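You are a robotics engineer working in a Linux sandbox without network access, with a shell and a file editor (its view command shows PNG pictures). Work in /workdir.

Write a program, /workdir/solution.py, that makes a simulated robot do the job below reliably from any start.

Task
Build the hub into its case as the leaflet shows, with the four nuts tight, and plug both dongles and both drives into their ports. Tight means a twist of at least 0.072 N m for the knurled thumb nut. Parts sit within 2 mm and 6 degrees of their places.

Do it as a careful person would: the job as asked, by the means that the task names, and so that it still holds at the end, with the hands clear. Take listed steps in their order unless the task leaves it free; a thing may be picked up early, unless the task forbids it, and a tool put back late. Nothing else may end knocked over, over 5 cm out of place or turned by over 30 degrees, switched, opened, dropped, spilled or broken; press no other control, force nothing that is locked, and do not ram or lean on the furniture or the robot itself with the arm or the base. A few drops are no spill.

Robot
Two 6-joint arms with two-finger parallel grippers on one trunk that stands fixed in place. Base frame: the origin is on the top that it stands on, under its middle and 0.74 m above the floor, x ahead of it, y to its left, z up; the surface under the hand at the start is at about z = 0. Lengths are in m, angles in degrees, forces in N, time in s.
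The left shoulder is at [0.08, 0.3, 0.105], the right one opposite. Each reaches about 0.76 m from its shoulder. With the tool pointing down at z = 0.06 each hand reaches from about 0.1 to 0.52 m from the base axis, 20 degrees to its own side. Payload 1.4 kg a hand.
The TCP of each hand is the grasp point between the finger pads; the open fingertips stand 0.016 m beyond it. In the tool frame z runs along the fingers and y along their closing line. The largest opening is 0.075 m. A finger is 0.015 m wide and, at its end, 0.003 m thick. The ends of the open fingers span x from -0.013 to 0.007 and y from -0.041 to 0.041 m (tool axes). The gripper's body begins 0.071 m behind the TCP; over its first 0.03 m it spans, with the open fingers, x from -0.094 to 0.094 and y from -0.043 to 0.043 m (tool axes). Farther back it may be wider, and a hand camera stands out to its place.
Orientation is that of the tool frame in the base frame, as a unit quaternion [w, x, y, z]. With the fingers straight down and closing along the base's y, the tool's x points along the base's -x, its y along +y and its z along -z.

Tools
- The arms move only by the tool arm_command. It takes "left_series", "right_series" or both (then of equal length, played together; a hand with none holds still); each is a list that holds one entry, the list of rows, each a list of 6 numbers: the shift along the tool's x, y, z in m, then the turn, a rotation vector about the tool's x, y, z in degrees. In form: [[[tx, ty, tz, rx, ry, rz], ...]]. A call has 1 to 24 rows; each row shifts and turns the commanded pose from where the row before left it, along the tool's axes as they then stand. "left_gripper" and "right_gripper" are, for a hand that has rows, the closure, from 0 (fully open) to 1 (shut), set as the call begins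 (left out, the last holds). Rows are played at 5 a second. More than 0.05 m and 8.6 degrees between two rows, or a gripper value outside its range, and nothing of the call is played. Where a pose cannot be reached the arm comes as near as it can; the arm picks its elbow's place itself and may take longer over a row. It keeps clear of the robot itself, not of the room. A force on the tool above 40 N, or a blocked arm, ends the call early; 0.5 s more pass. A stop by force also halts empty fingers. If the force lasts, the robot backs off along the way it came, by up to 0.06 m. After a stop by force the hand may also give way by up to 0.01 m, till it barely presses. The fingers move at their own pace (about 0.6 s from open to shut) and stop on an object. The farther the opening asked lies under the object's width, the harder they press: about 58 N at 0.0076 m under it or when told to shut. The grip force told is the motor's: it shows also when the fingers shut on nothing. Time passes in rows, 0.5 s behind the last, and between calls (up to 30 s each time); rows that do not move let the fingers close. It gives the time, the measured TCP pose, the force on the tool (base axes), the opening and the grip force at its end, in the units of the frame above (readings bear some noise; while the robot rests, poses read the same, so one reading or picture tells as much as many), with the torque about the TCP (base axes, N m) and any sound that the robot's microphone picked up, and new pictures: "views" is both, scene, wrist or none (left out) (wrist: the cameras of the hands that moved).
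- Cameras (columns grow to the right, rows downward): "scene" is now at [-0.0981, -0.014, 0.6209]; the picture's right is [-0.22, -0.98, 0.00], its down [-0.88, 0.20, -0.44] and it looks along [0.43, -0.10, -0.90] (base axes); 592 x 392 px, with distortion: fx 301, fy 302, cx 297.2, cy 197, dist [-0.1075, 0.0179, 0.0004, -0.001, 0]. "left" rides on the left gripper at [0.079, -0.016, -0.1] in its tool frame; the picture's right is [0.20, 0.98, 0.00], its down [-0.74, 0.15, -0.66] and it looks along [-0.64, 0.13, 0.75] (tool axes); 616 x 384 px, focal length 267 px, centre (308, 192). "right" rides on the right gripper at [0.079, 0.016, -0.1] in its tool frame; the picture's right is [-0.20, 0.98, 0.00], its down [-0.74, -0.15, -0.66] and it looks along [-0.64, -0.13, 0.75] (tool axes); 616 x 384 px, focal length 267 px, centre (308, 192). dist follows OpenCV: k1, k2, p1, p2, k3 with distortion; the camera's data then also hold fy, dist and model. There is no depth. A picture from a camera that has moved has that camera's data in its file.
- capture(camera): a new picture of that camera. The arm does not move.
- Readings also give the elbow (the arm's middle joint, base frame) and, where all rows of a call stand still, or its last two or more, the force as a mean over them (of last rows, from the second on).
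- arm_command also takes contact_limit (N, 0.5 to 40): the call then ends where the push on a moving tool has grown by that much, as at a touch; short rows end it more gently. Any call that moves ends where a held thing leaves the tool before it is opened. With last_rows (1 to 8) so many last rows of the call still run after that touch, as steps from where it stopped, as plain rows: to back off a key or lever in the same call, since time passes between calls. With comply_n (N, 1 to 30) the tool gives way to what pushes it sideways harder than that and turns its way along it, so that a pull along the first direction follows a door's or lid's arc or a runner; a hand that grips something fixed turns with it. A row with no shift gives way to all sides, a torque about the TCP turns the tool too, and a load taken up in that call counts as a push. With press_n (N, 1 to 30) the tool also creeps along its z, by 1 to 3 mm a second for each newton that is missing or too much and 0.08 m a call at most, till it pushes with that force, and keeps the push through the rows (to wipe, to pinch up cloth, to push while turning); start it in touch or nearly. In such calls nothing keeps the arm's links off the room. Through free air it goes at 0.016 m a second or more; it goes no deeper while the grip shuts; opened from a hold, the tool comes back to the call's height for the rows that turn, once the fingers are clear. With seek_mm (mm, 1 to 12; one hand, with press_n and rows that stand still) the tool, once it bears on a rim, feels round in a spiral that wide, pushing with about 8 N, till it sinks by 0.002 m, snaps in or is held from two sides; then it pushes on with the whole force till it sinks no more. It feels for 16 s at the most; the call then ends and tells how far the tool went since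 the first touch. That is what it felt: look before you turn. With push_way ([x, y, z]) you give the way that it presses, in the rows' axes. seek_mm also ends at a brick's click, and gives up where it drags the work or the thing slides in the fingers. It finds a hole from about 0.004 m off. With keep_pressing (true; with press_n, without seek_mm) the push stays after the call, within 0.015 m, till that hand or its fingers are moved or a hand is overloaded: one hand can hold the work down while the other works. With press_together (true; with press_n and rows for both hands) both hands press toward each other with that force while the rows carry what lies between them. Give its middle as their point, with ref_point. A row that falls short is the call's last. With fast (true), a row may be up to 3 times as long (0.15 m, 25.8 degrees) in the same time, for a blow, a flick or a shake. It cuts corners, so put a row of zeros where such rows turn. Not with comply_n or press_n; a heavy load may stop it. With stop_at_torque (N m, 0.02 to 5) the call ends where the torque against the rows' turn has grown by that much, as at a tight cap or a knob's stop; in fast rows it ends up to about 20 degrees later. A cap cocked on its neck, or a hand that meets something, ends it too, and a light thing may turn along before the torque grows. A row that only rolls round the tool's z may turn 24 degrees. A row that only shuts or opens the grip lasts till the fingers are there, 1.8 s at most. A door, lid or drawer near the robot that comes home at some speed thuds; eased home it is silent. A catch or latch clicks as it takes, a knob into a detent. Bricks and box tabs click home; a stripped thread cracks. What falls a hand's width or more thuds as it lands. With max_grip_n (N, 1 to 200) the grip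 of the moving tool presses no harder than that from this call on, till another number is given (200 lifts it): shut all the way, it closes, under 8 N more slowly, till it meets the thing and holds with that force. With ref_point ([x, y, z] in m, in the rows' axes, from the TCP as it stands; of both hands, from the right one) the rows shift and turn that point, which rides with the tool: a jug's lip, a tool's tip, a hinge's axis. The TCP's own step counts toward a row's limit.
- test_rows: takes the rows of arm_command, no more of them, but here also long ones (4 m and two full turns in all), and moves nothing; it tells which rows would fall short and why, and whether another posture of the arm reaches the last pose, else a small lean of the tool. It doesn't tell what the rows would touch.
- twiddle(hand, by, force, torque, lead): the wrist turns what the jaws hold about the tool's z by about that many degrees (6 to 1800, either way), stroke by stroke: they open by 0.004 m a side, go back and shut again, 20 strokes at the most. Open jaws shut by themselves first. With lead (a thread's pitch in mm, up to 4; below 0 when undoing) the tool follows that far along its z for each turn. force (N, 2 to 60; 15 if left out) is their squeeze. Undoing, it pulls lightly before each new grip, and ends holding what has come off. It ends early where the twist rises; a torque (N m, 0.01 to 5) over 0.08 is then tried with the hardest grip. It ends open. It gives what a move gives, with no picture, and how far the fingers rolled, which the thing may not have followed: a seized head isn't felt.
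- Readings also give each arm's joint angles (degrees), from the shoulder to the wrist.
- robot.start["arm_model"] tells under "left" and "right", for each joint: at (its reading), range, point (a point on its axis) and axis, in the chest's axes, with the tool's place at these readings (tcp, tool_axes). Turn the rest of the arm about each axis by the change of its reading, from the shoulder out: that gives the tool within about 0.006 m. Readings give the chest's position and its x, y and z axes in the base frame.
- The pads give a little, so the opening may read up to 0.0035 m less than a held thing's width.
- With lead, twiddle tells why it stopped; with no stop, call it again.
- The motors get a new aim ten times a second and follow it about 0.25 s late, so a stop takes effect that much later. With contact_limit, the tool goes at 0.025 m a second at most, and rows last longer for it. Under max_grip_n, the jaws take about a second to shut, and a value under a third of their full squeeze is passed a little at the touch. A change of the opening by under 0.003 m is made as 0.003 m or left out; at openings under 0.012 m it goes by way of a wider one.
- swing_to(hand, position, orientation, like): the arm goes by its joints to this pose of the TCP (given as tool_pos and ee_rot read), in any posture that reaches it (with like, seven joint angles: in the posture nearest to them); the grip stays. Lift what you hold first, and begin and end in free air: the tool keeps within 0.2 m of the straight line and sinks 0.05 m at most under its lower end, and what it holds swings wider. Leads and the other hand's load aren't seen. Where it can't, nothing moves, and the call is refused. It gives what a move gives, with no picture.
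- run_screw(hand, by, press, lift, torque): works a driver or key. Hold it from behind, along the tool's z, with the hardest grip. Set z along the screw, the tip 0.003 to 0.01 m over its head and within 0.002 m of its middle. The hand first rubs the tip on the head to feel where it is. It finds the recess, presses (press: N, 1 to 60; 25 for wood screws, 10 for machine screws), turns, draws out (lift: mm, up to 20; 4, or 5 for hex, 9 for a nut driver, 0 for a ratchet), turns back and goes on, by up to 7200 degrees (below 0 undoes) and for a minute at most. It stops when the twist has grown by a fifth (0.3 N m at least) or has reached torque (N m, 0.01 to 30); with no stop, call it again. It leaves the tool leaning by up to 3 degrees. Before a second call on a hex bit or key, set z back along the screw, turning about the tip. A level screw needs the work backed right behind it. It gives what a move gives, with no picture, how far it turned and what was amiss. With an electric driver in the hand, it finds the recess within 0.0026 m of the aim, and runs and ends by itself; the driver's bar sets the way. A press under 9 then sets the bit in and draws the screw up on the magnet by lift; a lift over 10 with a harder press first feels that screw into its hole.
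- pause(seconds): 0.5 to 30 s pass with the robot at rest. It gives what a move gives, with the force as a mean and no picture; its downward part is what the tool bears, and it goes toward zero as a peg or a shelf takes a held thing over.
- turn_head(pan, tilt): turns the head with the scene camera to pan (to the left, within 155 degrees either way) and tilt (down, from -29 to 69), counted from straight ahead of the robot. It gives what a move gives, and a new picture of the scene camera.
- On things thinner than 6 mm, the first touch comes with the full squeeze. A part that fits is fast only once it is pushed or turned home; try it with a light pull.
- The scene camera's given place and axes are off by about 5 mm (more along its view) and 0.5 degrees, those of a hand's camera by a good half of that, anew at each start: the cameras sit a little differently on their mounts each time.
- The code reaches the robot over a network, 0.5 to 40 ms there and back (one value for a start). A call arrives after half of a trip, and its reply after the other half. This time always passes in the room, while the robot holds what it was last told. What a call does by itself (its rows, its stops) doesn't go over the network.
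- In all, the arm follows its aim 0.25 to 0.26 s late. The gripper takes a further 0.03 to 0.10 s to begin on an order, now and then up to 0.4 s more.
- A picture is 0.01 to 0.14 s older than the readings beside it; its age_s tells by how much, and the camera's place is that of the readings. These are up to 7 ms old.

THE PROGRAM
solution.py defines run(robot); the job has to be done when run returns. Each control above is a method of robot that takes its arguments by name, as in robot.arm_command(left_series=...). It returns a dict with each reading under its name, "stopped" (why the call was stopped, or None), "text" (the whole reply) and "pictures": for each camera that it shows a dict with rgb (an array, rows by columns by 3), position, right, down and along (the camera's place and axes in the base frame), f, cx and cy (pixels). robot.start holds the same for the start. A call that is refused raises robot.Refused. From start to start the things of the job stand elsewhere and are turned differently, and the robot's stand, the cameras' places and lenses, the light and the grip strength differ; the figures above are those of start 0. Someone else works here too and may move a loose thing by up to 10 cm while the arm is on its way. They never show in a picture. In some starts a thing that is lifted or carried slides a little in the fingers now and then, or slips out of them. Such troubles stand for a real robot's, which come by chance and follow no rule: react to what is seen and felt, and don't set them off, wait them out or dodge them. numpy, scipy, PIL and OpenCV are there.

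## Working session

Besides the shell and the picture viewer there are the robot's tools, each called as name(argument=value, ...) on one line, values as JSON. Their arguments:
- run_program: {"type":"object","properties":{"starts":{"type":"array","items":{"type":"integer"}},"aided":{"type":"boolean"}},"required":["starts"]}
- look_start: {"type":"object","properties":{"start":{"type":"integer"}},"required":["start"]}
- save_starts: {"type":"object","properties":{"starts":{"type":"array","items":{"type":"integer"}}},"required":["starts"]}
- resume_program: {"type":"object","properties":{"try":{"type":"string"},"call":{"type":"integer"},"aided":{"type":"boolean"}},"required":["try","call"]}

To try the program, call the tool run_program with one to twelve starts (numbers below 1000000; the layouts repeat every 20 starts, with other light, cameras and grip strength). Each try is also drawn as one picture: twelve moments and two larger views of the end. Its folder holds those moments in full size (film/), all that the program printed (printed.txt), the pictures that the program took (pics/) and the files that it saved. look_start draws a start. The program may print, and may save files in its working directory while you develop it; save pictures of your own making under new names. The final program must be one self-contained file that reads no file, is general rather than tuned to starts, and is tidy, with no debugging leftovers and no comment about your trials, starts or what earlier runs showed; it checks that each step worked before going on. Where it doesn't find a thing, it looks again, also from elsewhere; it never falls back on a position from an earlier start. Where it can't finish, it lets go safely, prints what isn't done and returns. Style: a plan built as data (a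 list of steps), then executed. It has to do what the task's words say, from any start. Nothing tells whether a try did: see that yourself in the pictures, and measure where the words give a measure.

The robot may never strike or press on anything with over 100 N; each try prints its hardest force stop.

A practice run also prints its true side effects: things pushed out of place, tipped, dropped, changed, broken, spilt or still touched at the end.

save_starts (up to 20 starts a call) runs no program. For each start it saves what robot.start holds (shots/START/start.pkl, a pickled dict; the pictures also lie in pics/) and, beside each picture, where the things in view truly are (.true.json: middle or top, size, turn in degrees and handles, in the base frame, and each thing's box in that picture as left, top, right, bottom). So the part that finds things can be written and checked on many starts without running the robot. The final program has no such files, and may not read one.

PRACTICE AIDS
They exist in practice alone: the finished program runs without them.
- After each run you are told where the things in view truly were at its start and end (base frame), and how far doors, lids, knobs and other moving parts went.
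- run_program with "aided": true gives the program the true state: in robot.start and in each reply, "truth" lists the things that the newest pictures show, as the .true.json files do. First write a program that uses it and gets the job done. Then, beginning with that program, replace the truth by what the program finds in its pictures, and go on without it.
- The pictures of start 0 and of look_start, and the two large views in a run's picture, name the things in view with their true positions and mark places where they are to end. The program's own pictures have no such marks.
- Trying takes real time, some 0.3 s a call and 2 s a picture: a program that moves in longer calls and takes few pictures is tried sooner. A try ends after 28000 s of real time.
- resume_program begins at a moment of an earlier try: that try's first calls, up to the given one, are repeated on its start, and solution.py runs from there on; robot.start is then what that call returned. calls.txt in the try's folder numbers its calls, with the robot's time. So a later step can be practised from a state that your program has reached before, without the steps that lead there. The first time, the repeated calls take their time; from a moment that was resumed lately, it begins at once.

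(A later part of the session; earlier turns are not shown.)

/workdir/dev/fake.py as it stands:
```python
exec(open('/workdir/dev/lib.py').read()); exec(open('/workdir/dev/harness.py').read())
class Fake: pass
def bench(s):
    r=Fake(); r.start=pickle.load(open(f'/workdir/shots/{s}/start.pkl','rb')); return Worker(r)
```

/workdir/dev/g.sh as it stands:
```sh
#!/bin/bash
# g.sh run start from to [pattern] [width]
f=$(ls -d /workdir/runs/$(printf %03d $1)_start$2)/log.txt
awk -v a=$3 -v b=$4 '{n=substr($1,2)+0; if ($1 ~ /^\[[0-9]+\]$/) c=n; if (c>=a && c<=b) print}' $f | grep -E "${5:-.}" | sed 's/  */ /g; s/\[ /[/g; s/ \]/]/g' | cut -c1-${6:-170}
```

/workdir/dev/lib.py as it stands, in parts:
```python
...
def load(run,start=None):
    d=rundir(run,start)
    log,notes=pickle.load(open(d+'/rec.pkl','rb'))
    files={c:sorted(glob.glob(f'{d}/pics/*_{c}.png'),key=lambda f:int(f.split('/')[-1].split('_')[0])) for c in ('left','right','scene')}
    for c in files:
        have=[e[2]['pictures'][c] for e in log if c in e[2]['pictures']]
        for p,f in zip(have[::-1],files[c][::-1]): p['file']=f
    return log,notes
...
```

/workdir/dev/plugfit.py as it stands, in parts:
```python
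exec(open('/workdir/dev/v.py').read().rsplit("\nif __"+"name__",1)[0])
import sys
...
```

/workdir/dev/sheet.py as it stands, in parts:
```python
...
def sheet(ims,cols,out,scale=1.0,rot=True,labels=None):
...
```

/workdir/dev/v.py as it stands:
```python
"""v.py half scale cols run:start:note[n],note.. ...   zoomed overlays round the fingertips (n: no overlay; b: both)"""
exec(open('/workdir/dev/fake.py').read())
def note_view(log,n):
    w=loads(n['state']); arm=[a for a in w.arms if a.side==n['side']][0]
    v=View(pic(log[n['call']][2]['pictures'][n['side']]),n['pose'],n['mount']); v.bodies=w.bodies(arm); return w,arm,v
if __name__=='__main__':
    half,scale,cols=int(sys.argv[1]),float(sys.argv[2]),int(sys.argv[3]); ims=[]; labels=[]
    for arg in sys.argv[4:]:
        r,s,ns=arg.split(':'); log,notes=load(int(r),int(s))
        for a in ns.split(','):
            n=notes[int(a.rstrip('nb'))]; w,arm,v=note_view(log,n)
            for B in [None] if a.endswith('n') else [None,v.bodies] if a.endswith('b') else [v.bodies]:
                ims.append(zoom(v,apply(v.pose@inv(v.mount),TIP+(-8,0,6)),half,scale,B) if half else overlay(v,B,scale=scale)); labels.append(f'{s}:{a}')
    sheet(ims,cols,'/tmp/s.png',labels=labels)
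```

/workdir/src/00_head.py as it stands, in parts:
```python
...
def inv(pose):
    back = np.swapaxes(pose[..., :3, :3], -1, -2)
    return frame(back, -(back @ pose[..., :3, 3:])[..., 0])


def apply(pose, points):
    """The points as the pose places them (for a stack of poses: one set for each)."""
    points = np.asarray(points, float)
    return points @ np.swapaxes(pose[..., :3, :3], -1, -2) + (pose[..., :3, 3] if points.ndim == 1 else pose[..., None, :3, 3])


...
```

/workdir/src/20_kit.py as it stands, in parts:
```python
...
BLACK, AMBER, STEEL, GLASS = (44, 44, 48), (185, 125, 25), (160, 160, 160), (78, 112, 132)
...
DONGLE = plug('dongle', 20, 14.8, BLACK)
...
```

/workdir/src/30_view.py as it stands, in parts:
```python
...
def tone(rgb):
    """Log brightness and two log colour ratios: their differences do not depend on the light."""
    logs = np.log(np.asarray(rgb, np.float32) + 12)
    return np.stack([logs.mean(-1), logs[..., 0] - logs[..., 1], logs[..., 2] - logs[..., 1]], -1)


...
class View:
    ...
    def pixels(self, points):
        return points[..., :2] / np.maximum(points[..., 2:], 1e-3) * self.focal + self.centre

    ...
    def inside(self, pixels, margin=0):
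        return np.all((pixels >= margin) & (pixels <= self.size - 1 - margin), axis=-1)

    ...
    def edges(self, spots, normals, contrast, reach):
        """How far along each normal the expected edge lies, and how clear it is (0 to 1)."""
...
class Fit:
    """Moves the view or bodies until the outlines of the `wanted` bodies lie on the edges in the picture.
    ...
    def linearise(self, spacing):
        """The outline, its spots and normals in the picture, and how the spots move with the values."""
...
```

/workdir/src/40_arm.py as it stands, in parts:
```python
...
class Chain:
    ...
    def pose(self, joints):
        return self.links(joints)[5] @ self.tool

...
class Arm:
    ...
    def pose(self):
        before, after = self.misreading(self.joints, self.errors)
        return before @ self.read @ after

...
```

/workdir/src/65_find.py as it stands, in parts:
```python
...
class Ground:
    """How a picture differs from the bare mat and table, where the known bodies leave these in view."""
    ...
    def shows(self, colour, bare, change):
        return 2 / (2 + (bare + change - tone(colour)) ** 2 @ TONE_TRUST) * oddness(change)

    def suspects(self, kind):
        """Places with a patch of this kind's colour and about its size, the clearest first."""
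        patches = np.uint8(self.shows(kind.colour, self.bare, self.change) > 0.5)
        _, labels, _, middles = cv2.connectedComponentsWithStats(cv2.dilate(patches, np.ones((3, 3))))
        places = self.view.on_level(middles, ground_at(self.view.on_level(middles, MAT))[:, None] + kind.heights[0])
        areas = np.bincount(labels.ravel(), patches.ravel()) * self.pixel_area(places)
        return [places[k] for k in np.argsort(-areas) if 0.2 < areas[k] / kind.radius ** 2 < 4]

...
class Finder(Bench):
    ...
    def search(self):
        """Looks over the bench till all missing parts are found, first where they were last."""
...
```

```bash
cd /workdir && python - <<'EOF'
import pickle,numpy as np
np.set_printoptions(precision=1,suppress=True,linewidth=200)
for s in (23,27,29,32,33,36,39):
    log,notes=pickle.load(open(f'runs/030_start{s}/rec.pkl','rb'))
    for side in ('left','right'):
        t0=None
        for i,(n,k,r) in enumerate(log):
            if side+'_wrist_force' not in r: continue
            f=r[side+'_wrist_force'][2]>10 and r[side+'_grip_width']<0.003
            if f and t0 is None: t0=(i,r['clock']); F=[]
            if f: F.append(r[side+'_wrist_force'][2])
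            if not f and t0: 
                print(s,side,t0[0],i,'%.0f s'%(r['clock']-t0[1]),'F %.1f max %.1f'%(np.mean(F),max(F)),(r.get('stopped') or '')[:60]); t0=None
log,notes=pickle.load(open(f'runs/030_start29/rec.pkl','rb')); print(log[1094][2]['text'][:900])
EOF
```

```text
23 right 1027 1099 129 s F 20.1 max 22.1 stopped in row 5 (right hand): the force on the tool passed 
27 left 1231 1469 418 s F 18.4 max 20.4 
27 right 972 1214 430 s F 19.2 max 23.1 
27 right 1509 1564 103 s F 19.7 max 21.9 stopped in row 3 (right hand): the force on the tool passed 
27 right 1588 1606 38 s F 20.1 max 20.5 
29 right 1059 1094 60 s F 18.8 max 20.5 stopped in row 5 (right hand): the force on the tool passed 
32 right 966 1017 83 s F 20.5 max 23.4 stopped in row 5 (right hand): the force on the tool passed 
32 right 1044 1063 34 s F 19.2 max 20.7 
33 right 1155 1238 147 s F 20.1 max 22.3 stopped in row 5 (right hand): the force on the tool passed 
36 right 1147 1413 491 s F 17.6 max 25.7 
39 right 954 1199 426 s F 19.2 max 22.6 
clock: 2023.8
left_tool_pos: [0.3471, -0.0089, 0.0657]
left_ee_rot: [0.266, 0.67, 0.654, -0.23]
left_wrist_force: [1.2, -0.5, 2.7]
left_wrist_torque: [0.0, 0.06, 0.02]
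left_grip_width: 0.0139
left_finger_force: 52.1
left_joint angles: [39.8, 14.3, 0.0, 107.4, 27.4, 61.3, -43.6]
left_elbow: [0.126, 0.2451, 0.361]
right_tool_pos: [0.3683, -0.2557, 0.0251]
right_ee_rot: [0.115, -0.013, 0.993, 0.013]
right_wrist_force: [-0.2, -0.4, 0.5]
right_wrist_torque: [0.01, -0.06, 0.0]
right_grip_width: 0.0
right_finger_force: 0.0
right_joint angles: [7.4, 10.0, 0.0, 116.2, 40.6, 90.1, 5.9]
right_elbow: [0.1248, -0.2919, 0.365]
left joints allow a turn about the tool's z of: [70.0, -170.0]
chest position: [0.0, -0.0, 0.105]
chest axes: [[1.0, 0.0, 0.0001], [0.0, 1.0, 0.0], [-0.0001, 0.0, 1.0]]
head pan, tilt: [-7.1, 59.4]
stops so far: 1, the hardest at 40 N
stopped in row 5 (right hand): the force on 
```

```bash
cd /workdir && dev/g.sh 30 32 960 1066 "pushed|CAPTURE|load|RETRY|pick|approached|confirm" 150 | grep -v "approached" | head -40; python dev/tr.py 30 32 955 1066
```

```text
[961] load note 216 share 0.73 n 52 [1.58 0. 11.91] [-0.53 0. -0.07 0. 0.36 0.]
[968] load note 218 share 0.6 n 47 [1.49 0.02 11.84] [0.03 0.02 0.11 0. 0.69 0.]
[972] pushed [2.53 3.87] [3.92 -1.42 -0.92 -0.34 0.88 0.89] 
[973] CAPTURE dongle left 0.0 0.7 0.7 -0.01 0.0
[975] load note 220 share 0.58 n 45 [1.46 0.02 11.83] [0.02 0. 0.02 0. 0.39 0.]
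[981] pushed [3.04 3.51] [3.55 -1.09 -1.3 -0.47 0.81 0.77] 
[982] CAPTURE dongle left 0.0 0.0 0.0 0.0 0.0
[984] load note 222 share 0.74 n 36 [1.46 0.02 11.84] [0.01 0. -0. 0. 0.14 0.]
[991] pushed [2.91 3.65] [3.68 -1.46 -1.05 -0.11 0.95 0.77] 
[992] CAPTURE dongle left 0.7 -1.4 -1.4 -0.0 -0.7
[994] load note 224 share 0.76 n 35 [1.46 0.02 11.84] [0. 0. 0. 0. 0.01 0.]
[999] pushed [6.67 8.11] [8.12 -0.49 -4.43 0.02 0.19 -0.01] 
[1000] CAPTURE dongle left 1.4 0.7 0.71 0.0 -1.4
[1002] load note 226 share 0.6 n 45 [1.45 0.03 11.84] [0. 0. 0. 0. 0.01 0.]
[1009] pushed [1.04 0.84] [0.89 -2.65 -0.54 -0.5 1.61 0.99] 
[1010] CAPTURE dongle left -1.4 -1.4 -1.39 0.01 1.41
[1012] load note 228 share 0.76 n 35 [1.45 0.01 11.85] [0.01 -0.01 -0.01 0. 0.04 0.]
[1017] RETRY the left arm did not get through
[1025] load note 230 share 0.81 n 66 [1.49 0. 11.9] [-0. -0.01 -0.07 0. -0.18 0.]
[1029] pick dongle left [70. -110. 22.5] lean 0.0 yaw,tilt [-0. 34.] -> [-21.85 41.5 43.95] [-90. 34.] merit -9.46
[1039] load note 234 share 0.88 n 70 [2.62 -0.01 13.52] [0.37 -0.01 0.03 0. -0.01 0.]
[1046] load note 236 share 0.79 n 70 [2.49 0.01 13.5] [0.09 0.01 0.09 0. 0.66 0.]
[1057] pushed [2.82 2.9 3.88 4.52 5.1 9.59] [9.6 -1.45 0.43 -0.57 -0.54 -0.54] snap
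[1065] confirm 0.75 29 [0.12 0.27 0.02]
[1065] pick dongle left [-100.69 -51.04 13.7] lean 0.0 yaw,tilt [-60.25 5.] -> [-100. -50. 13.71] [-60. 5.] merit -0.06
961 216 dongle est [ 77.75 109.97  22.38] lean 0.4 | true-est [0.25 0.03 0.62] (90, -89.0) board [0.271, 0.045]
968 218 dongle est [-19.78  48.39  44.63] lean 0.7 | true-est [-0.22  0.61  0.37] (90, 179.0) board [0.271, 0.045]
975 220 dongle est [-20.27  45.02  44.07] lean 0.8 | true-est [ 0.27 -0.02 -0.07] (90, 179.0) board [0.271, 0.045]
984 222 dongle est [-19.38  44.72  44.67] lean 0.4 | true-est [0.38 0.28 0.33] (91, 180.0) board [0.271, 0.045]
994 224 dongle est [-20.74  44.49  44.85] lean 0.4 | true-est [-0.26  0.51  0.15] (91, 180.0) board [0.271, 0.045]
1002 226 dongle est [-22.29  45.39  40.31] lean 0.4 | true-est [ 0.29 -0.39 -0.31] (91, 179.0) board [0.271, 0.045]
1012 228 dongle est [-20.64  46.1   44.87] lean 0.5 | true-est [-0.36 -0.1   0.13] (91, 180.0) board [0.271, 0.045]
1025 230 dongle est [-95.45 -58.23  27.84] lean 1.3 | true-est [0.45 0.23 0.16] (90, -151.0) board [0.271, 0.045]
1039 234 dongle est [  78.78 -112.09   22.54] lean 0.6 | true-est [0.22 0.09 0.46] (90, -90.0) board [0.271, 0.045]
1046 236 dongle est [-21.59  50.52  42.06] lean 0.6 | true-est [-0.41 -0.52 -0.06] (90, -179.0) board [0.271, 0.045]
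```

```bash
cd /workdir && python - <<'EOF'
import pickle,numpy as np,re
for s,a,b in ((36,1140,1420),(39,950,1205),(27,965,1610)):
    log,notes=pickle.load(open(f'runs/030_start{s}/rec.pkl','rb'))
    L=open(f'runs/030_start{s}/log.txt').read().split('\n')
    push={int(l[1:l.index(']')]):re.search(r'pushed \[([^\]]*)\]',l).group(1).split()[-1] for l in L if 'pushed' in l}
    out=[];last=None;prev=a
    for i in range(a,b):
        T=log[i][2].get('truth')
        if not T or log[i][0]!='capture': continue
        g=lambda n:[t for t in T if t['name']==n]
        bd=g('case kit board')
        if not bd: continue
        B=np.array(bd[0]['centre'])*(1,1,0)
        row=(int(round(B[1]*1000)),)+tuple(sorted((int(round(1000*(t['centre'][1]-B[1]))),int(round(1000*t['centre'][2]))) for t in g('long drive')+g('short dongle') if abs(t['centre'][1]-B[1])>0.07))
        d=[push[k] for k in push if prev<k<i]; prev=i
        out.append(' '.join(d)+(' -> '+str(row) if row!=last else '')); last=row
    print(s,' | '.join(out))
EOF
```

```text
36  -> (-55, (-155, 23), (-110, 23), (110, 23), (155, 23)) |  -> (-55, (-155, 23), (-110, 23), (155, 23)) | 0.06 | -0.09 -> (-55, (-156, 22), (-111, 22), (154, 22)) | 2.34 -> (-55, (-156, 23), (-111, 23), (154, 23)) | 0.06 | 0.32 -> (-55, (-157, 23), (-112, 23), (153, 23)) | 3.65 -> (-55, (-157, 22), (-112, 22), (153, 22)) | 3.07 -> (-55, (-157, 23), (-112, 23), (153, 23)) | 0.75 -> (-55, (-157, 23), (-112, 23), (152, 23)) | 3.28 -> (-55, (-158, 22), (-113, 22), (152, 22)) | 0.92 -> (-56, (-157, 23), (-112, 23), (153, 23)) | 0.74 -> (-56, (-157, 23), (-112, 23), (152, 23)) | 3.09 -> (-56, (-158, 23), (-112, 23), (152, 23)) | 3.22 -> (-56, (-158, 23), (-113, 23), (152, 23)) | 3.17 | 3.4 -> (-56, (-158, 23), (-113, 23), (151, 23)) | 3.25 -> (-56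, (-159, 23), (-114, 23), (151, 23)) | 9.03 | 3.88 | 1.23 -> (-56, (-160, 23), (-114, 23), (150, 23)) | 1.12 -> (-56, (-160, 23), (-115, 23), (150, 23)) | 3.4 -> (-56, (-178, 14), (-132, 14), (132, 14)) | 1.03 -> (-56, (-178, 14), (-132, 14), (131, 14)) | 3.88 | 1.4 -> (-56, (-179, 14), (-132, 14), (131, 14)) | 1.4 -> (-57, (-178, 14), (-131, 14), (132, 14)) | 1.2 -> (-57, (-178, 14), (-132, 14), (131, 14)) | 11.01 -> (-58, (-177, 14), (-131, 14), (132, 14))
39 2.75 -0.25 0.22 3.31 0.46 -> (95, (-156, 23), (-111, 23), (154, 23)) | 2.95 3.27 -> (95, (-157, 23), (-112, 23), (153, 23)) | 3.85 1.02 3.42 3.71 0.85 0.91 1.39 -> (94, (-159, 23), (-114, 23), (152, 23))
27 0.11 2.22 3.25 0.31 -0.07 3.52 2.85 3.42 1.02 0.36 2.97 0.54 2.64 3.04 2.91 3.28 3.43 3.54 1.32 1.3 3.61 3.79 3.92 1.24 1.83 10.75 -> (-8, (-159, 22), (-112, 23), (151, 22)) | -0.67 2.56 2.88 2.56 -0.17 2.17 2.98 8.53 0.84 -0.17 -0.07 2.59 2.14 3. 0.54 2.75 3.44 3.58 0.8 0.98 2.89 3.22 3.99 1.54 1.16 10.53 -> (-5, (-155, 23), (140, 18)) |  |  -> (-5, (140, 18)) |  |  | 3.51 3.13 1.29 3.6 3.73 -> (-6, (141, 18)) | 
```

```bash
cd /workdir && dev/g.sh 30 32 1065 1200 "locate|identify|TROUBLE|grip" 170 | head -12; dev/g.sh 30 23 1099 1300 "locate|identify|TROUBLE|pick|pushed" 170 | head -20;  dev/g.sh 30 26 275 330 "locate|confirm|TROUBLE|down|pecked|identify" 170 | head -20; cat dev/v.py | head -40
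```

```text
[1065] locate dongle note 238 share 0.75 n 29 [-21.92 41.41 43.97] [-0.27 0.12 0.02 0. 0. 0.]
[1068] locate dongle note 240 share 0.85 n 114 [-101.15 -51.36 13.7] [0.05 -0.56 0. 0. 0. -0.15]
[1073] grip 5.8 14.1 43.4
[1081] grip 22.1 22.0 0.2
[1108] TROUBLE in fly : the left arm did not get through
[1187] TROUBLE in find : the dongle is not to be found
[1099] TROUBLE in plug_in : the left arm did not get through
[1111] pick dongle right [70. -110. 22.5] lean 0.0 yaw,tilt [-0. 10.] -> [-75. 75. 14.83] [30. 10.] merit -2.8
[1115] locate dongle note 261 share 0.89 n 99 [70. -111.33 22.5] [-0. -1.33 0. 0. 0. -0.05]
[1180] pick dongle left [-100.83 48.83 13.7] lean 0.0 yaw,tilt [-60.26 5.] -> [-100. 50. 13.71] [-60. 5.] merit -0.77
[1185] locate dongle note 289 share 0.8 n 110 [-100.28 49.82 13.7] [-0.59 0.97 0. 0. 0. -0.15]
[278] pecked [-0.62 -0.04 9.44] [0.1 0.3 0.9]
[279] down [-0.99 -0.1 -0.56] [-0.19 -0.9 1.3]
[283] locate hub note 98 share 0.3 n 290 [-9.85 -0.04 40.3] [0. 0. 0. 0. 0. 0.]
[283] confirm 0.3 290 [0. 0. 0.]
[285] locate hub note 100 share 0.29 n 423 [-10.1 -0.17 40.3] [0. 0. 0. 0. 0. 0.]
[285] confirm 0.29 423 [0. 0. 0.]
[288] locate hub note 102 share 0.25 n 725 [-10.07 -0.09 40.3] [0. 0. 0. 0. 0. 0.]
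[288] confirm 0.25 725 [0. 0. 0.]
[290] locate hub note 104 share 0.34 n 318 [-10.22 0.23 40.3] [0. 0. 0. 0. 0. 0.]
[290] confirm 0.34 318 [0. 0. 0.]
[292] locate hub note 106 share 0.39 n 574 [-9.83 -0.87 40.3] [0. 0. 0. 0. 0. 0.]
[292] confirm 0.39 574 [0. 0. 0.]
[308] identify long spacer [-60.37 -16.83 16.25] | 0 -1.54 0.00 [-54.37 -12.83] 0 | 90 -1.71 0.00 [-54.37 -20.83] 75
[317] identify long spacer [0.3 58.42 16.25] | 0 -1.75 0.00 [-5.7 64.42] 0 | 90 -1.72 0.00 [-5.7 64.42] 30
[324] identify long spacer [-67.65 -140.21 16.25] | 0 0.17 0.58 [-68.78 -139.67] 0 | 90 0.02 0.37 [-67.7 -139.25] 114
"""v.py half scale cols run:start:note[n],note.. ...   zoomed overlays round the fingertips (n: no overlay; b: both)"""
exec(open('/workdir/dev/fake.py').read())
def note_view(log,n):
    w=loads(n['state']); arm=[a for a in w.arms if a.side==n['side']][0]
    v=View(pic(log[n['call']][2]['pictures'][n['side']]),n['pose'],n['mount']); v.bodies=w.bodies(arm); return w,arm,v
if __name__=='__main__':
    half,scale,cols=int(sys.argv[1]),float(sys.argv[2]),int(sys.argv[3]); ims=[]; labels=[]
    for arg in sys.argv[4:]:
        r,s,ns=arg.split(':'); log,notes=load(int(r),int(s))
        for a in ns.split(','):
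            n=notes[int(a.rstrip('nb'))]; w,arm,v=note_view(log,n)
            for B in [None] if a.endswith('n') else [None,v.bodies] if a.endswith('b') else [v.bodies]:
                ims.append(zoom(v,apply(v.pose@inv(v.mount),TIP+(-8,0,6)),half,scale,B) if half else overlay(v,B,scale=scale)); labels.append(f'{s}:{a}')
    sheet(ims,cols,'/tmp/s.png',labels=labels)
```

```bash
cd /workdir && python dev/v.py 0 1 2 30:26:98n,102b,106n && dev/g.sh 30 32 1081 1125 "." 200 | head -12
```

```text
[1081] ! arm_command None ['stops so far: 1, the hardest at 40 N']
[1081] grip 22.1 22.0 0.2
[1082] ! arm_command None ['stops so far: 1, the hardest at 40 N']
[1083] ! arm_command None ['stops so far: 1, the hardest at 40 N']
[1084] look left note 245 placed share 0.84 n 692 [-0.12 0.52 0.2 -0.14 -0.16 -0.09] [-0.16 -0.54 0. 0. 0. -0.12]
[1085] ! arm_command None ['stops so far: 1, the hardest at 40 N']
[1086] look left note 246 placed share 0.81 n 536 [0.21 0.24 0.82 -0.11 -0.1 0.03] [0. 0. 0. 0. 0. 0.]
[1087] ! arm_command None ['stops so far: 1, the hardest at 40 N']
[1088] look left note 247 placed share 0.67 n 674 [0.1 1.23 0.15 -0.02 -0.12 -0.2] [-0.11 -0.44 0. 0. 0. 0.09]
[1089] ! arm_command None ['stops so far: 1, the hardest at 40 N']
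[1090] ! arm_command None ['stops so far: 1, the hardest at 40 N']
[1091] look left note 248 placed share 0.79 n 443 [-0.64 -0.34 -0.23 0.07 -0.12 -0.06] [-0.04 -0.38 0. 0. 0. -0.23]
```

View /tmp/s.png

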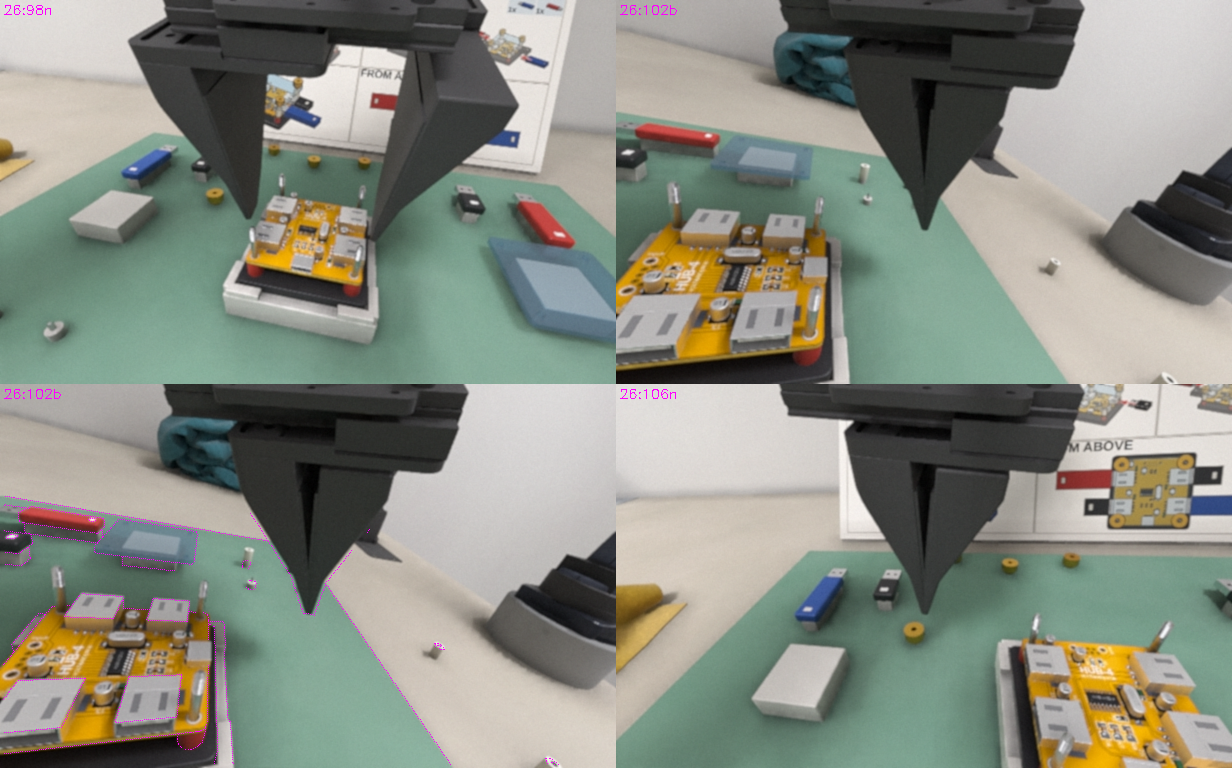

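```bash
cd /workdir && grep -h -A1 "locate hub" runs/029*/log.txt runs/030*/log.txt | grep confirm | awk '{print $3}' | tr '\n' ' '; cat > dev/good.py <<'EOF'
"""good.py run:start:note[:kind],... : edge points of the last loose part, green where found"""
exec(open('/workdir/dev/v.py').read().rsplit("\nif __"+"name__",1)[0])
ims=[];labels=[]
for arg in sys.argv[3:]:
    r,s,ns=arg.split(':'); log,notes=load(int(r),int(s))
    for a in ns.split(','):
        w,arm,v=note_view(log,notes[int(a)]); part=w.loose[-1]
        f=Fit(v,v.bodies,[part],{part:(0.01,0,0,0,0,0)},spacing=1.5)
        line,spots,normals,_=f.linearise(1.5); off,clear=v.edges(spots,normals,line.contrast,1.5)
        sc=float(sys.argv[2]); im=cv2.resize(np.clip(v.rgb,0,255).astype(np.uint8),None,fx=sc,fy=sc,interpolation=cv2.INTER_CUBIC)
        for p,o,c in zip(spots,off,clear):
            x,y=np.round((p+0.5)*sc-0.5).astype(int); im[y:y+2,x:x+2]=(0,255,0) if c>0.3 and abs(o)<0.8 else (255,0,0) if c>0.3 else (0,0,255)
        c=(v.pixels(apply(inv(v.pose),part.pose[:3,3]))*sc).astype(int); h=int(int(sys.argv[1])*sc)
        ims.append(im[max(0,c[1]-h):c[1]+h,max(0,c[0]-h):c[0]+h]); labels.append(f'{s}:{a} {f.share:.2f}')
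sheet(ims,2,'/tmp/s.png',labels=labels)
EOF
python dev/good.py 110 3 30:26:102,106
```

```text
0.75 0.57 0.52 0.38 0.45 0.76 0.53 0.63 0.59 0.62 0.62 0.48 0.3 0.29 0.25 0.34 0.39 0.65 0.65 0.55 0.65 0.6 0.48 0.74 
```

View /tmp/s.png

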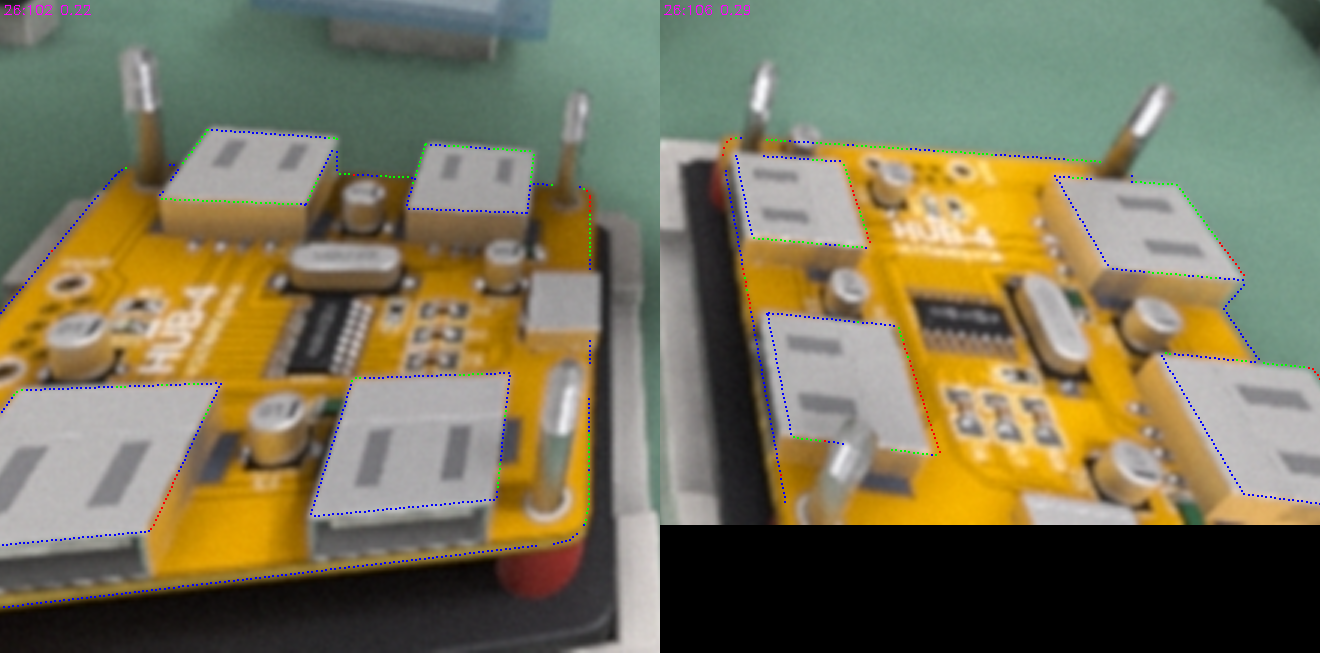

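```bash
cd /workdir && cat > dev/susp.py <<'EOF'
exec(open('/workdir/dev/v.py').read().rsplit("\nif __"+"name__",1)[0])
log,notes=load(30,32); ims=[]
for k in (246,247,248,249):
    w,arm,v=note_view(log,notes[k]); g=Ground(v); S=g.shows(DONGLE.colour,g.bare,g.change)
    P=np.array([-97,-55,15.]); px=v.pixels(apply(inv(v.pose),P)).round().astype(int)
    print(k,px,g.suspects(DONGLE),[m[0].name for m in w.missing])
    if v.inside(px):
        print('  rgb',v.rgb[px[1],px[0]],'tone',(g.bare+g.change)[px[1],px[0]],tone(BLACK),'change',g.change[px[1],px[0]],'open',g.open[px[1],px[0]])
        c=lambda im:cv2.resize(im[max(0,px[1]-45):px[1]+45,max(0,px[0]-45):px[0]+45],None,fx=3,fy=3)
        ims+=[c(v.rgb.astype(np.uint8)),c(np.uint8(np.dstack([S*255,S*255,g.open*120])))]
sheet(ims,4,'/tmp/s.png')
EOF
python dev/susp.py
```

```text
246 [391 163] [] ['dongle']
  rgb [60. 59. 58.] tone [ 4.18 -0.09 -0.08] [4.05 0.   0.07] change [-0.57  0.24  0.14] open 1.0
247 [474  33] [] ['dongle']
  rgb [143. 142. 140.] tone [ 4.82 -0.11 -0.08] [4.05 0.   0.07] change [0.06 0.23 0.14] open 1.0
248 [303 106] [] ['dongle']
  rgb [70. 70. 69.] tone [ 4.39 -0.11 -0.09] [4.05 0.   0.07] change [-0.37  0.22  0.14] open 1.0
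249 [448 144] [] ['dongle']
  rgb [145. 143. 142.] tone [ 4.89 -0.1  -0.07] [4.05 0.   0.07] change [0.13 0.24 0.15] open 1.0
```

View /tmp/s.png

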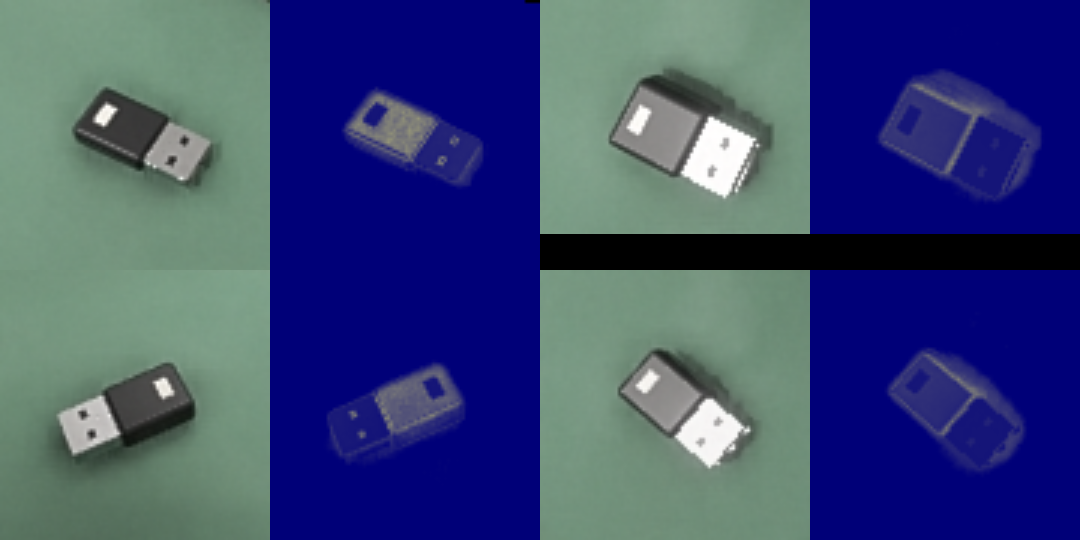

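```bash
cd /workdir && cat > dev/push.py <<'EOF'
import pickle,numpy as np,re,sys,glob
for d in sorted(glob.glob(f'/workdir/runs/{int(sys.argv[1]):03d}_start*')):
    log,notes=pickle.load(open(d+'/rec.pkl','rb')); L=open(d+'/log.txt').read().split('\n')
    base=int(L[0][1:L[0].index(']')]) if 'CHECKPOINT' in L[0] or 'MISSING' in L[0] else 0
    for l in L:
        if 'pushed' in l and (len(sys.argv)<3 or re.search(sys.argv[2],l)):
            i=int(l[1:l.index(']')])-base; dep=[float(x) for x in re.search(r'pushed \[([^\]]*)\]',l).group(1).split()]
            side=[x for x in log[i][1] if 'series' in x][0][:-7]
            F=[abs(e[2][side+'_wrist_force'][1]) for e in log[i-12:i+1] if side+'_series' in e[1]][-len(dep):]
            print(d[-2:],side[0],i+base,' '.join('%.1f@%.0f'%x for x in zip(dep,F)),l.split(']')[-1])
EOF
python dev/push.py 29 | head -48
```

```text
21 l 1018 2.6@4 2.6@5 3.4@8 4.1@11 9.0@11  snap
21 r 1054 2.7@3 3.3@5 4.7@6 5.1@10 10.1@4  snap
21 l 1093 3.1@5 2.6@5 2.5@9 6.9@11 11.1@10  snap
21 r 1147 2.5@6 3.6@8 4.5@5 5.2@12 10.1@14  snap
22 l 1097 -0.9@5 -1.1@7 -1.2@11 -1.1@9  
22 l 1109 -0.3@6 -0.5@9 -0.5@10 -0.7@14  
22 l 1121 0.2@7 0.1@7 0.2@10 -0.2@13  
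22 l 1131 -0.0@6 0.3@13 -0.0@11 0.2@13  
22 l 1140 0.5@6 0.5@7 0.3@10 0.4@12  
22 l 1149 0.8@6 0.7@8 0.5@10 0.5@14  
22 l 1165 3.7@4 4.0@8 4.5@10 6.0@11 8.5@15 12.3@18 12.0@17 13.0@22 19.2@23  
22 r 1204 2.9@5 3.1@6 4.2@8 4.9@10 9.7@8  snap
22 l 1257 1.7@0 1.9@5 3.3@10 3.5@12 8.1@14  snap
22 r 1291 2.7@4 2.7@5 3.9@9 4.3@9 9.6@13  snap
24 l 1065 3.0@3 3.2@7 4.4@8 5.1@11 10.1@10  snap
24 r 1100 2.5@5 2.4@7 3.5@8 3.7@10 8.8@12  snap
24 l 1139 4.9@4 5.5@5 6.7@7 7.3@10 12.7@12  snap
24 r 1192 0.6@4 0.1@7 -0.2@10 -0.7@12  
24 r 1205 1.2@4 0.3@7 -0.0@10 -0.3@13  
24 r 1219 3.0@6 3.5@6 4.3@9 4.6@11 9.2@13  snap
25 l 1046 1.8@4 2.7@7 3.4@8 4.3@12 9.3@11  snap
25 r 1080 2.7@4 3.1@7 4.7@8 5.0@11 10.0@11  snap
25 l 1122 2.4@4 2.7@5 4.1@8 4.9@11 9.0@11  snap
25 r 1177 2.2@5 2.7@3 4.1@5 4.8@12 9.6@17  snap
28 l 975 3.0@4 3.1@6 3.8@8 4.8@10 10.0@11  snap
28 r 1010 0.2@7 0.4@8 0.3@9 0.2@12  
28 r 1024 2.1@5 3.0@8 4.5@9 5.2@11 10.1@12  snap
28 l 1062 2.4@4 2.9@6 3.6@9 3.7@9 8.2@13  snap
28 r 1115 0.9@2 1.1@7 0.9@10 0.8@10  
28 r 1126 3.3@6 4.1@3 5.2@7 6.0@12 10.3@21  snap
29 l 1049 1.2@4 1.2@5 1.8@7 2.3@9 3.2@13 4.0@14 4.3@17 5.7@19 9.0@19  
39 l 972 2.3@4 2.6@6 3.2@8 4.2@10 4.9@11 9.8@13  snap
39 r 1014 9.3@4 9.7@5 11.6@5 12.1@10 12.4@7 12.3@11 12.3@18 12.4@18 12.7@21  
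```

```bash
cd /workdir && cat > /tmp/z.py <<'EOF'
import pickle,numpy as np,sys
np.set_printoptions(precision=1,suppress=True,linewidth=200)
for run,s,a,b,side in ((30,32,994,1002,'left'),(29,39,1000,1008,'right'),(29,29,1034,1044,'left')):
    log,notes=pickle.load(open(f'runs/{run:03d}_start{s}/rec.pkl','rb'))
    print(s)
    for i in range(a,b):
        n,k,r=log[i]
        if n!='capture': print(i,len(k[side+'_series'][0]) if side+'_series' in k else 'other',np.array(r[side+'_wrist_force']),1000*np.array(r[side+'_tool_pos']),np.array(r[side+'_joint angles']))
EOF
python /tmp/z.py; dev/g.sh 30 32 994 1002 "approached"; dev/g.sh 29 39 995 1015 "approached|load|pushed";  dev/g.sh 29 29 1030 1050 "approached|load|pushed"
```

```text
32
995 7 [0.5 0.8 0.3] [245.2 104.7  58. ] [ 31.3 -14.2   0.  137.2  32.6  54.5 -46. ]
996 8 [ 0.2  0.  -0.3] [244.1 105.   56.8] [ 31.3 -14.2   0.  137.4  32.6  54.4 -46. ]
997 6 [-1.   1.1  0.7] [243.8 101.5  55. ] [ 32.3 -13.6   0.  137.4  31.7  55.2 -44.7]
998 7 [-0.8  2.2  0.5] [242.7  94.5  53.7] [ 33.9 -12.9   0.  137.1  30.5  55.8 -43.4]
999 6 [ 1.1  2.7 -0.5] [242.8  92.3  54.3] [ 34.1 -12.7   0.  137.1  30.   55.4 -43.3]
1000 9 [-1.6  1.8  1.1] [242.7  93.4  53. ] [ 34.2 -12.6   0.  137.1  30.1  55.9 -43.2]
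1001 5 [-0.4 -1.3 -2.8] [243.7 105.5  54.7] [ 31.3 -13.5   0.  137.2  32.9  54.5 -46.3]
39
1001 7 [-1.7 -2.1 -0.9] [372.5  38.6  58.8] [ 44.2  31.6   0.   79.7  48.4  71.8 -39.8]
1002 8 [-0.8 -0.8  0.6] [370.7  37.9  55.9] [ 44.3  31.6   0.   80.4  48.   71.8 -39.7]
1003 7 [-2.2 -2.9 -0.7] [370.6  38.   56.8] [ 44.3  31.5   0.   80.3  48.2  71.9 -39.7]
1004 7 [-1.8 -2.   0. ] [370.2  38.   57.1] [ 44.3  31.5   0.   80.3  48.3  71.9 -39.6]
1005 6 [-2.1 -2.2 -1.9] [370.5  43.3  57.6] [ 44.9  32.4   0.   78.7  48.8  72.3 -39.1]
1006 8 [-3.  -4.4 -0.7] [370.6  52.3  56.2] [ 45.5  33.8   0.   76.9  49.   72.1 -38.5]
1007 8 [-0.1 -4.6  0.3] [370.4  53.5  56.8] [ 45.5  33.5   0.   77.4  48.1  71.8 -38.2]
29
1034 2 [-4.2  3.2 -1.7] [347.6  -1.2  62.8] [ 38.9  14.4   0.  107.4  28.9  60.8 -45.3]
1036 6 [-1.8  1.9  0.4] [347.   -6.   64.3] [ 39.5  14.6   0.  107.   28.6  61.  -44.7]
1037 8 [-0.3  1.4  0.5] [348.1  -7.   65.8] [ 39.5  14.7   0.  106.6  28.7  61.  -44.7]
1038 8 [-1.   0.8 -0.2] [346.3  -6.5  63. ] [ 39.7  14.7   0.  107.1  28.4  61.1 -44.6]
1039 8 [-2.7  1.5 -1.1] [347.6  -6.5  64.2] [ 39.5  14.7   0.  106.9  28.5  61.1 -44.7]
1040 5 [-2.5  2.9 -0.7] [347.8 -10.2  64.5] [ 40.   15.3   0.  105.9  28.9  61.5 -44.1]
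1041 7 [-0.4  3.7 -0.3] [348.  -12.   63.1] [ 40.5  15.9   0.  105.2  29.3  62.5 -43.1]
1042 6 [0.3 4.7 2.2] [348.  -12.5  63.3] [ 40.6  15.9   0.  105.2  29.2  62.7 -43. ]
1043 6 [1.  6.9 1.2] [348.2 -13.7  63.3] [ 40.7  16.    0.  105.2  28.9  62.5 -42.8]
[996] approached [0.42 0.22 -0.04] trim [0.42 -1.52 -1.64]
[1000] load note 257 share 0.48 n 30 [0.21 0.01 11.11] [0.23 0.01 1.78 0. -11.3 0.]
[1004] approached [0.71 0.97 0.17] trim [-0.01 0.93 -0.16]
[1014] pushed [9.31 9.73 11.56 12.09 12.36 12.32 12.26 12.39 12.66] [12.61 0.99 4.05 -0.21 -0.82 0.15] 
[1035] load note 271 share 0.64 n 47 [2.95 0.01 11.34] [-0.08 0. -0.19 0. -0.01 0.]
[1039] approached [0.42 0.08 0.59] trim [0.71 -0.59 -0.2]
[1049] pushed [1.24 1.23 1.78 2.34 3.23 3.98 4.31 5.74 8.99] [8.98 1.44 -1.25 0.15 0.16 0.17] 
```

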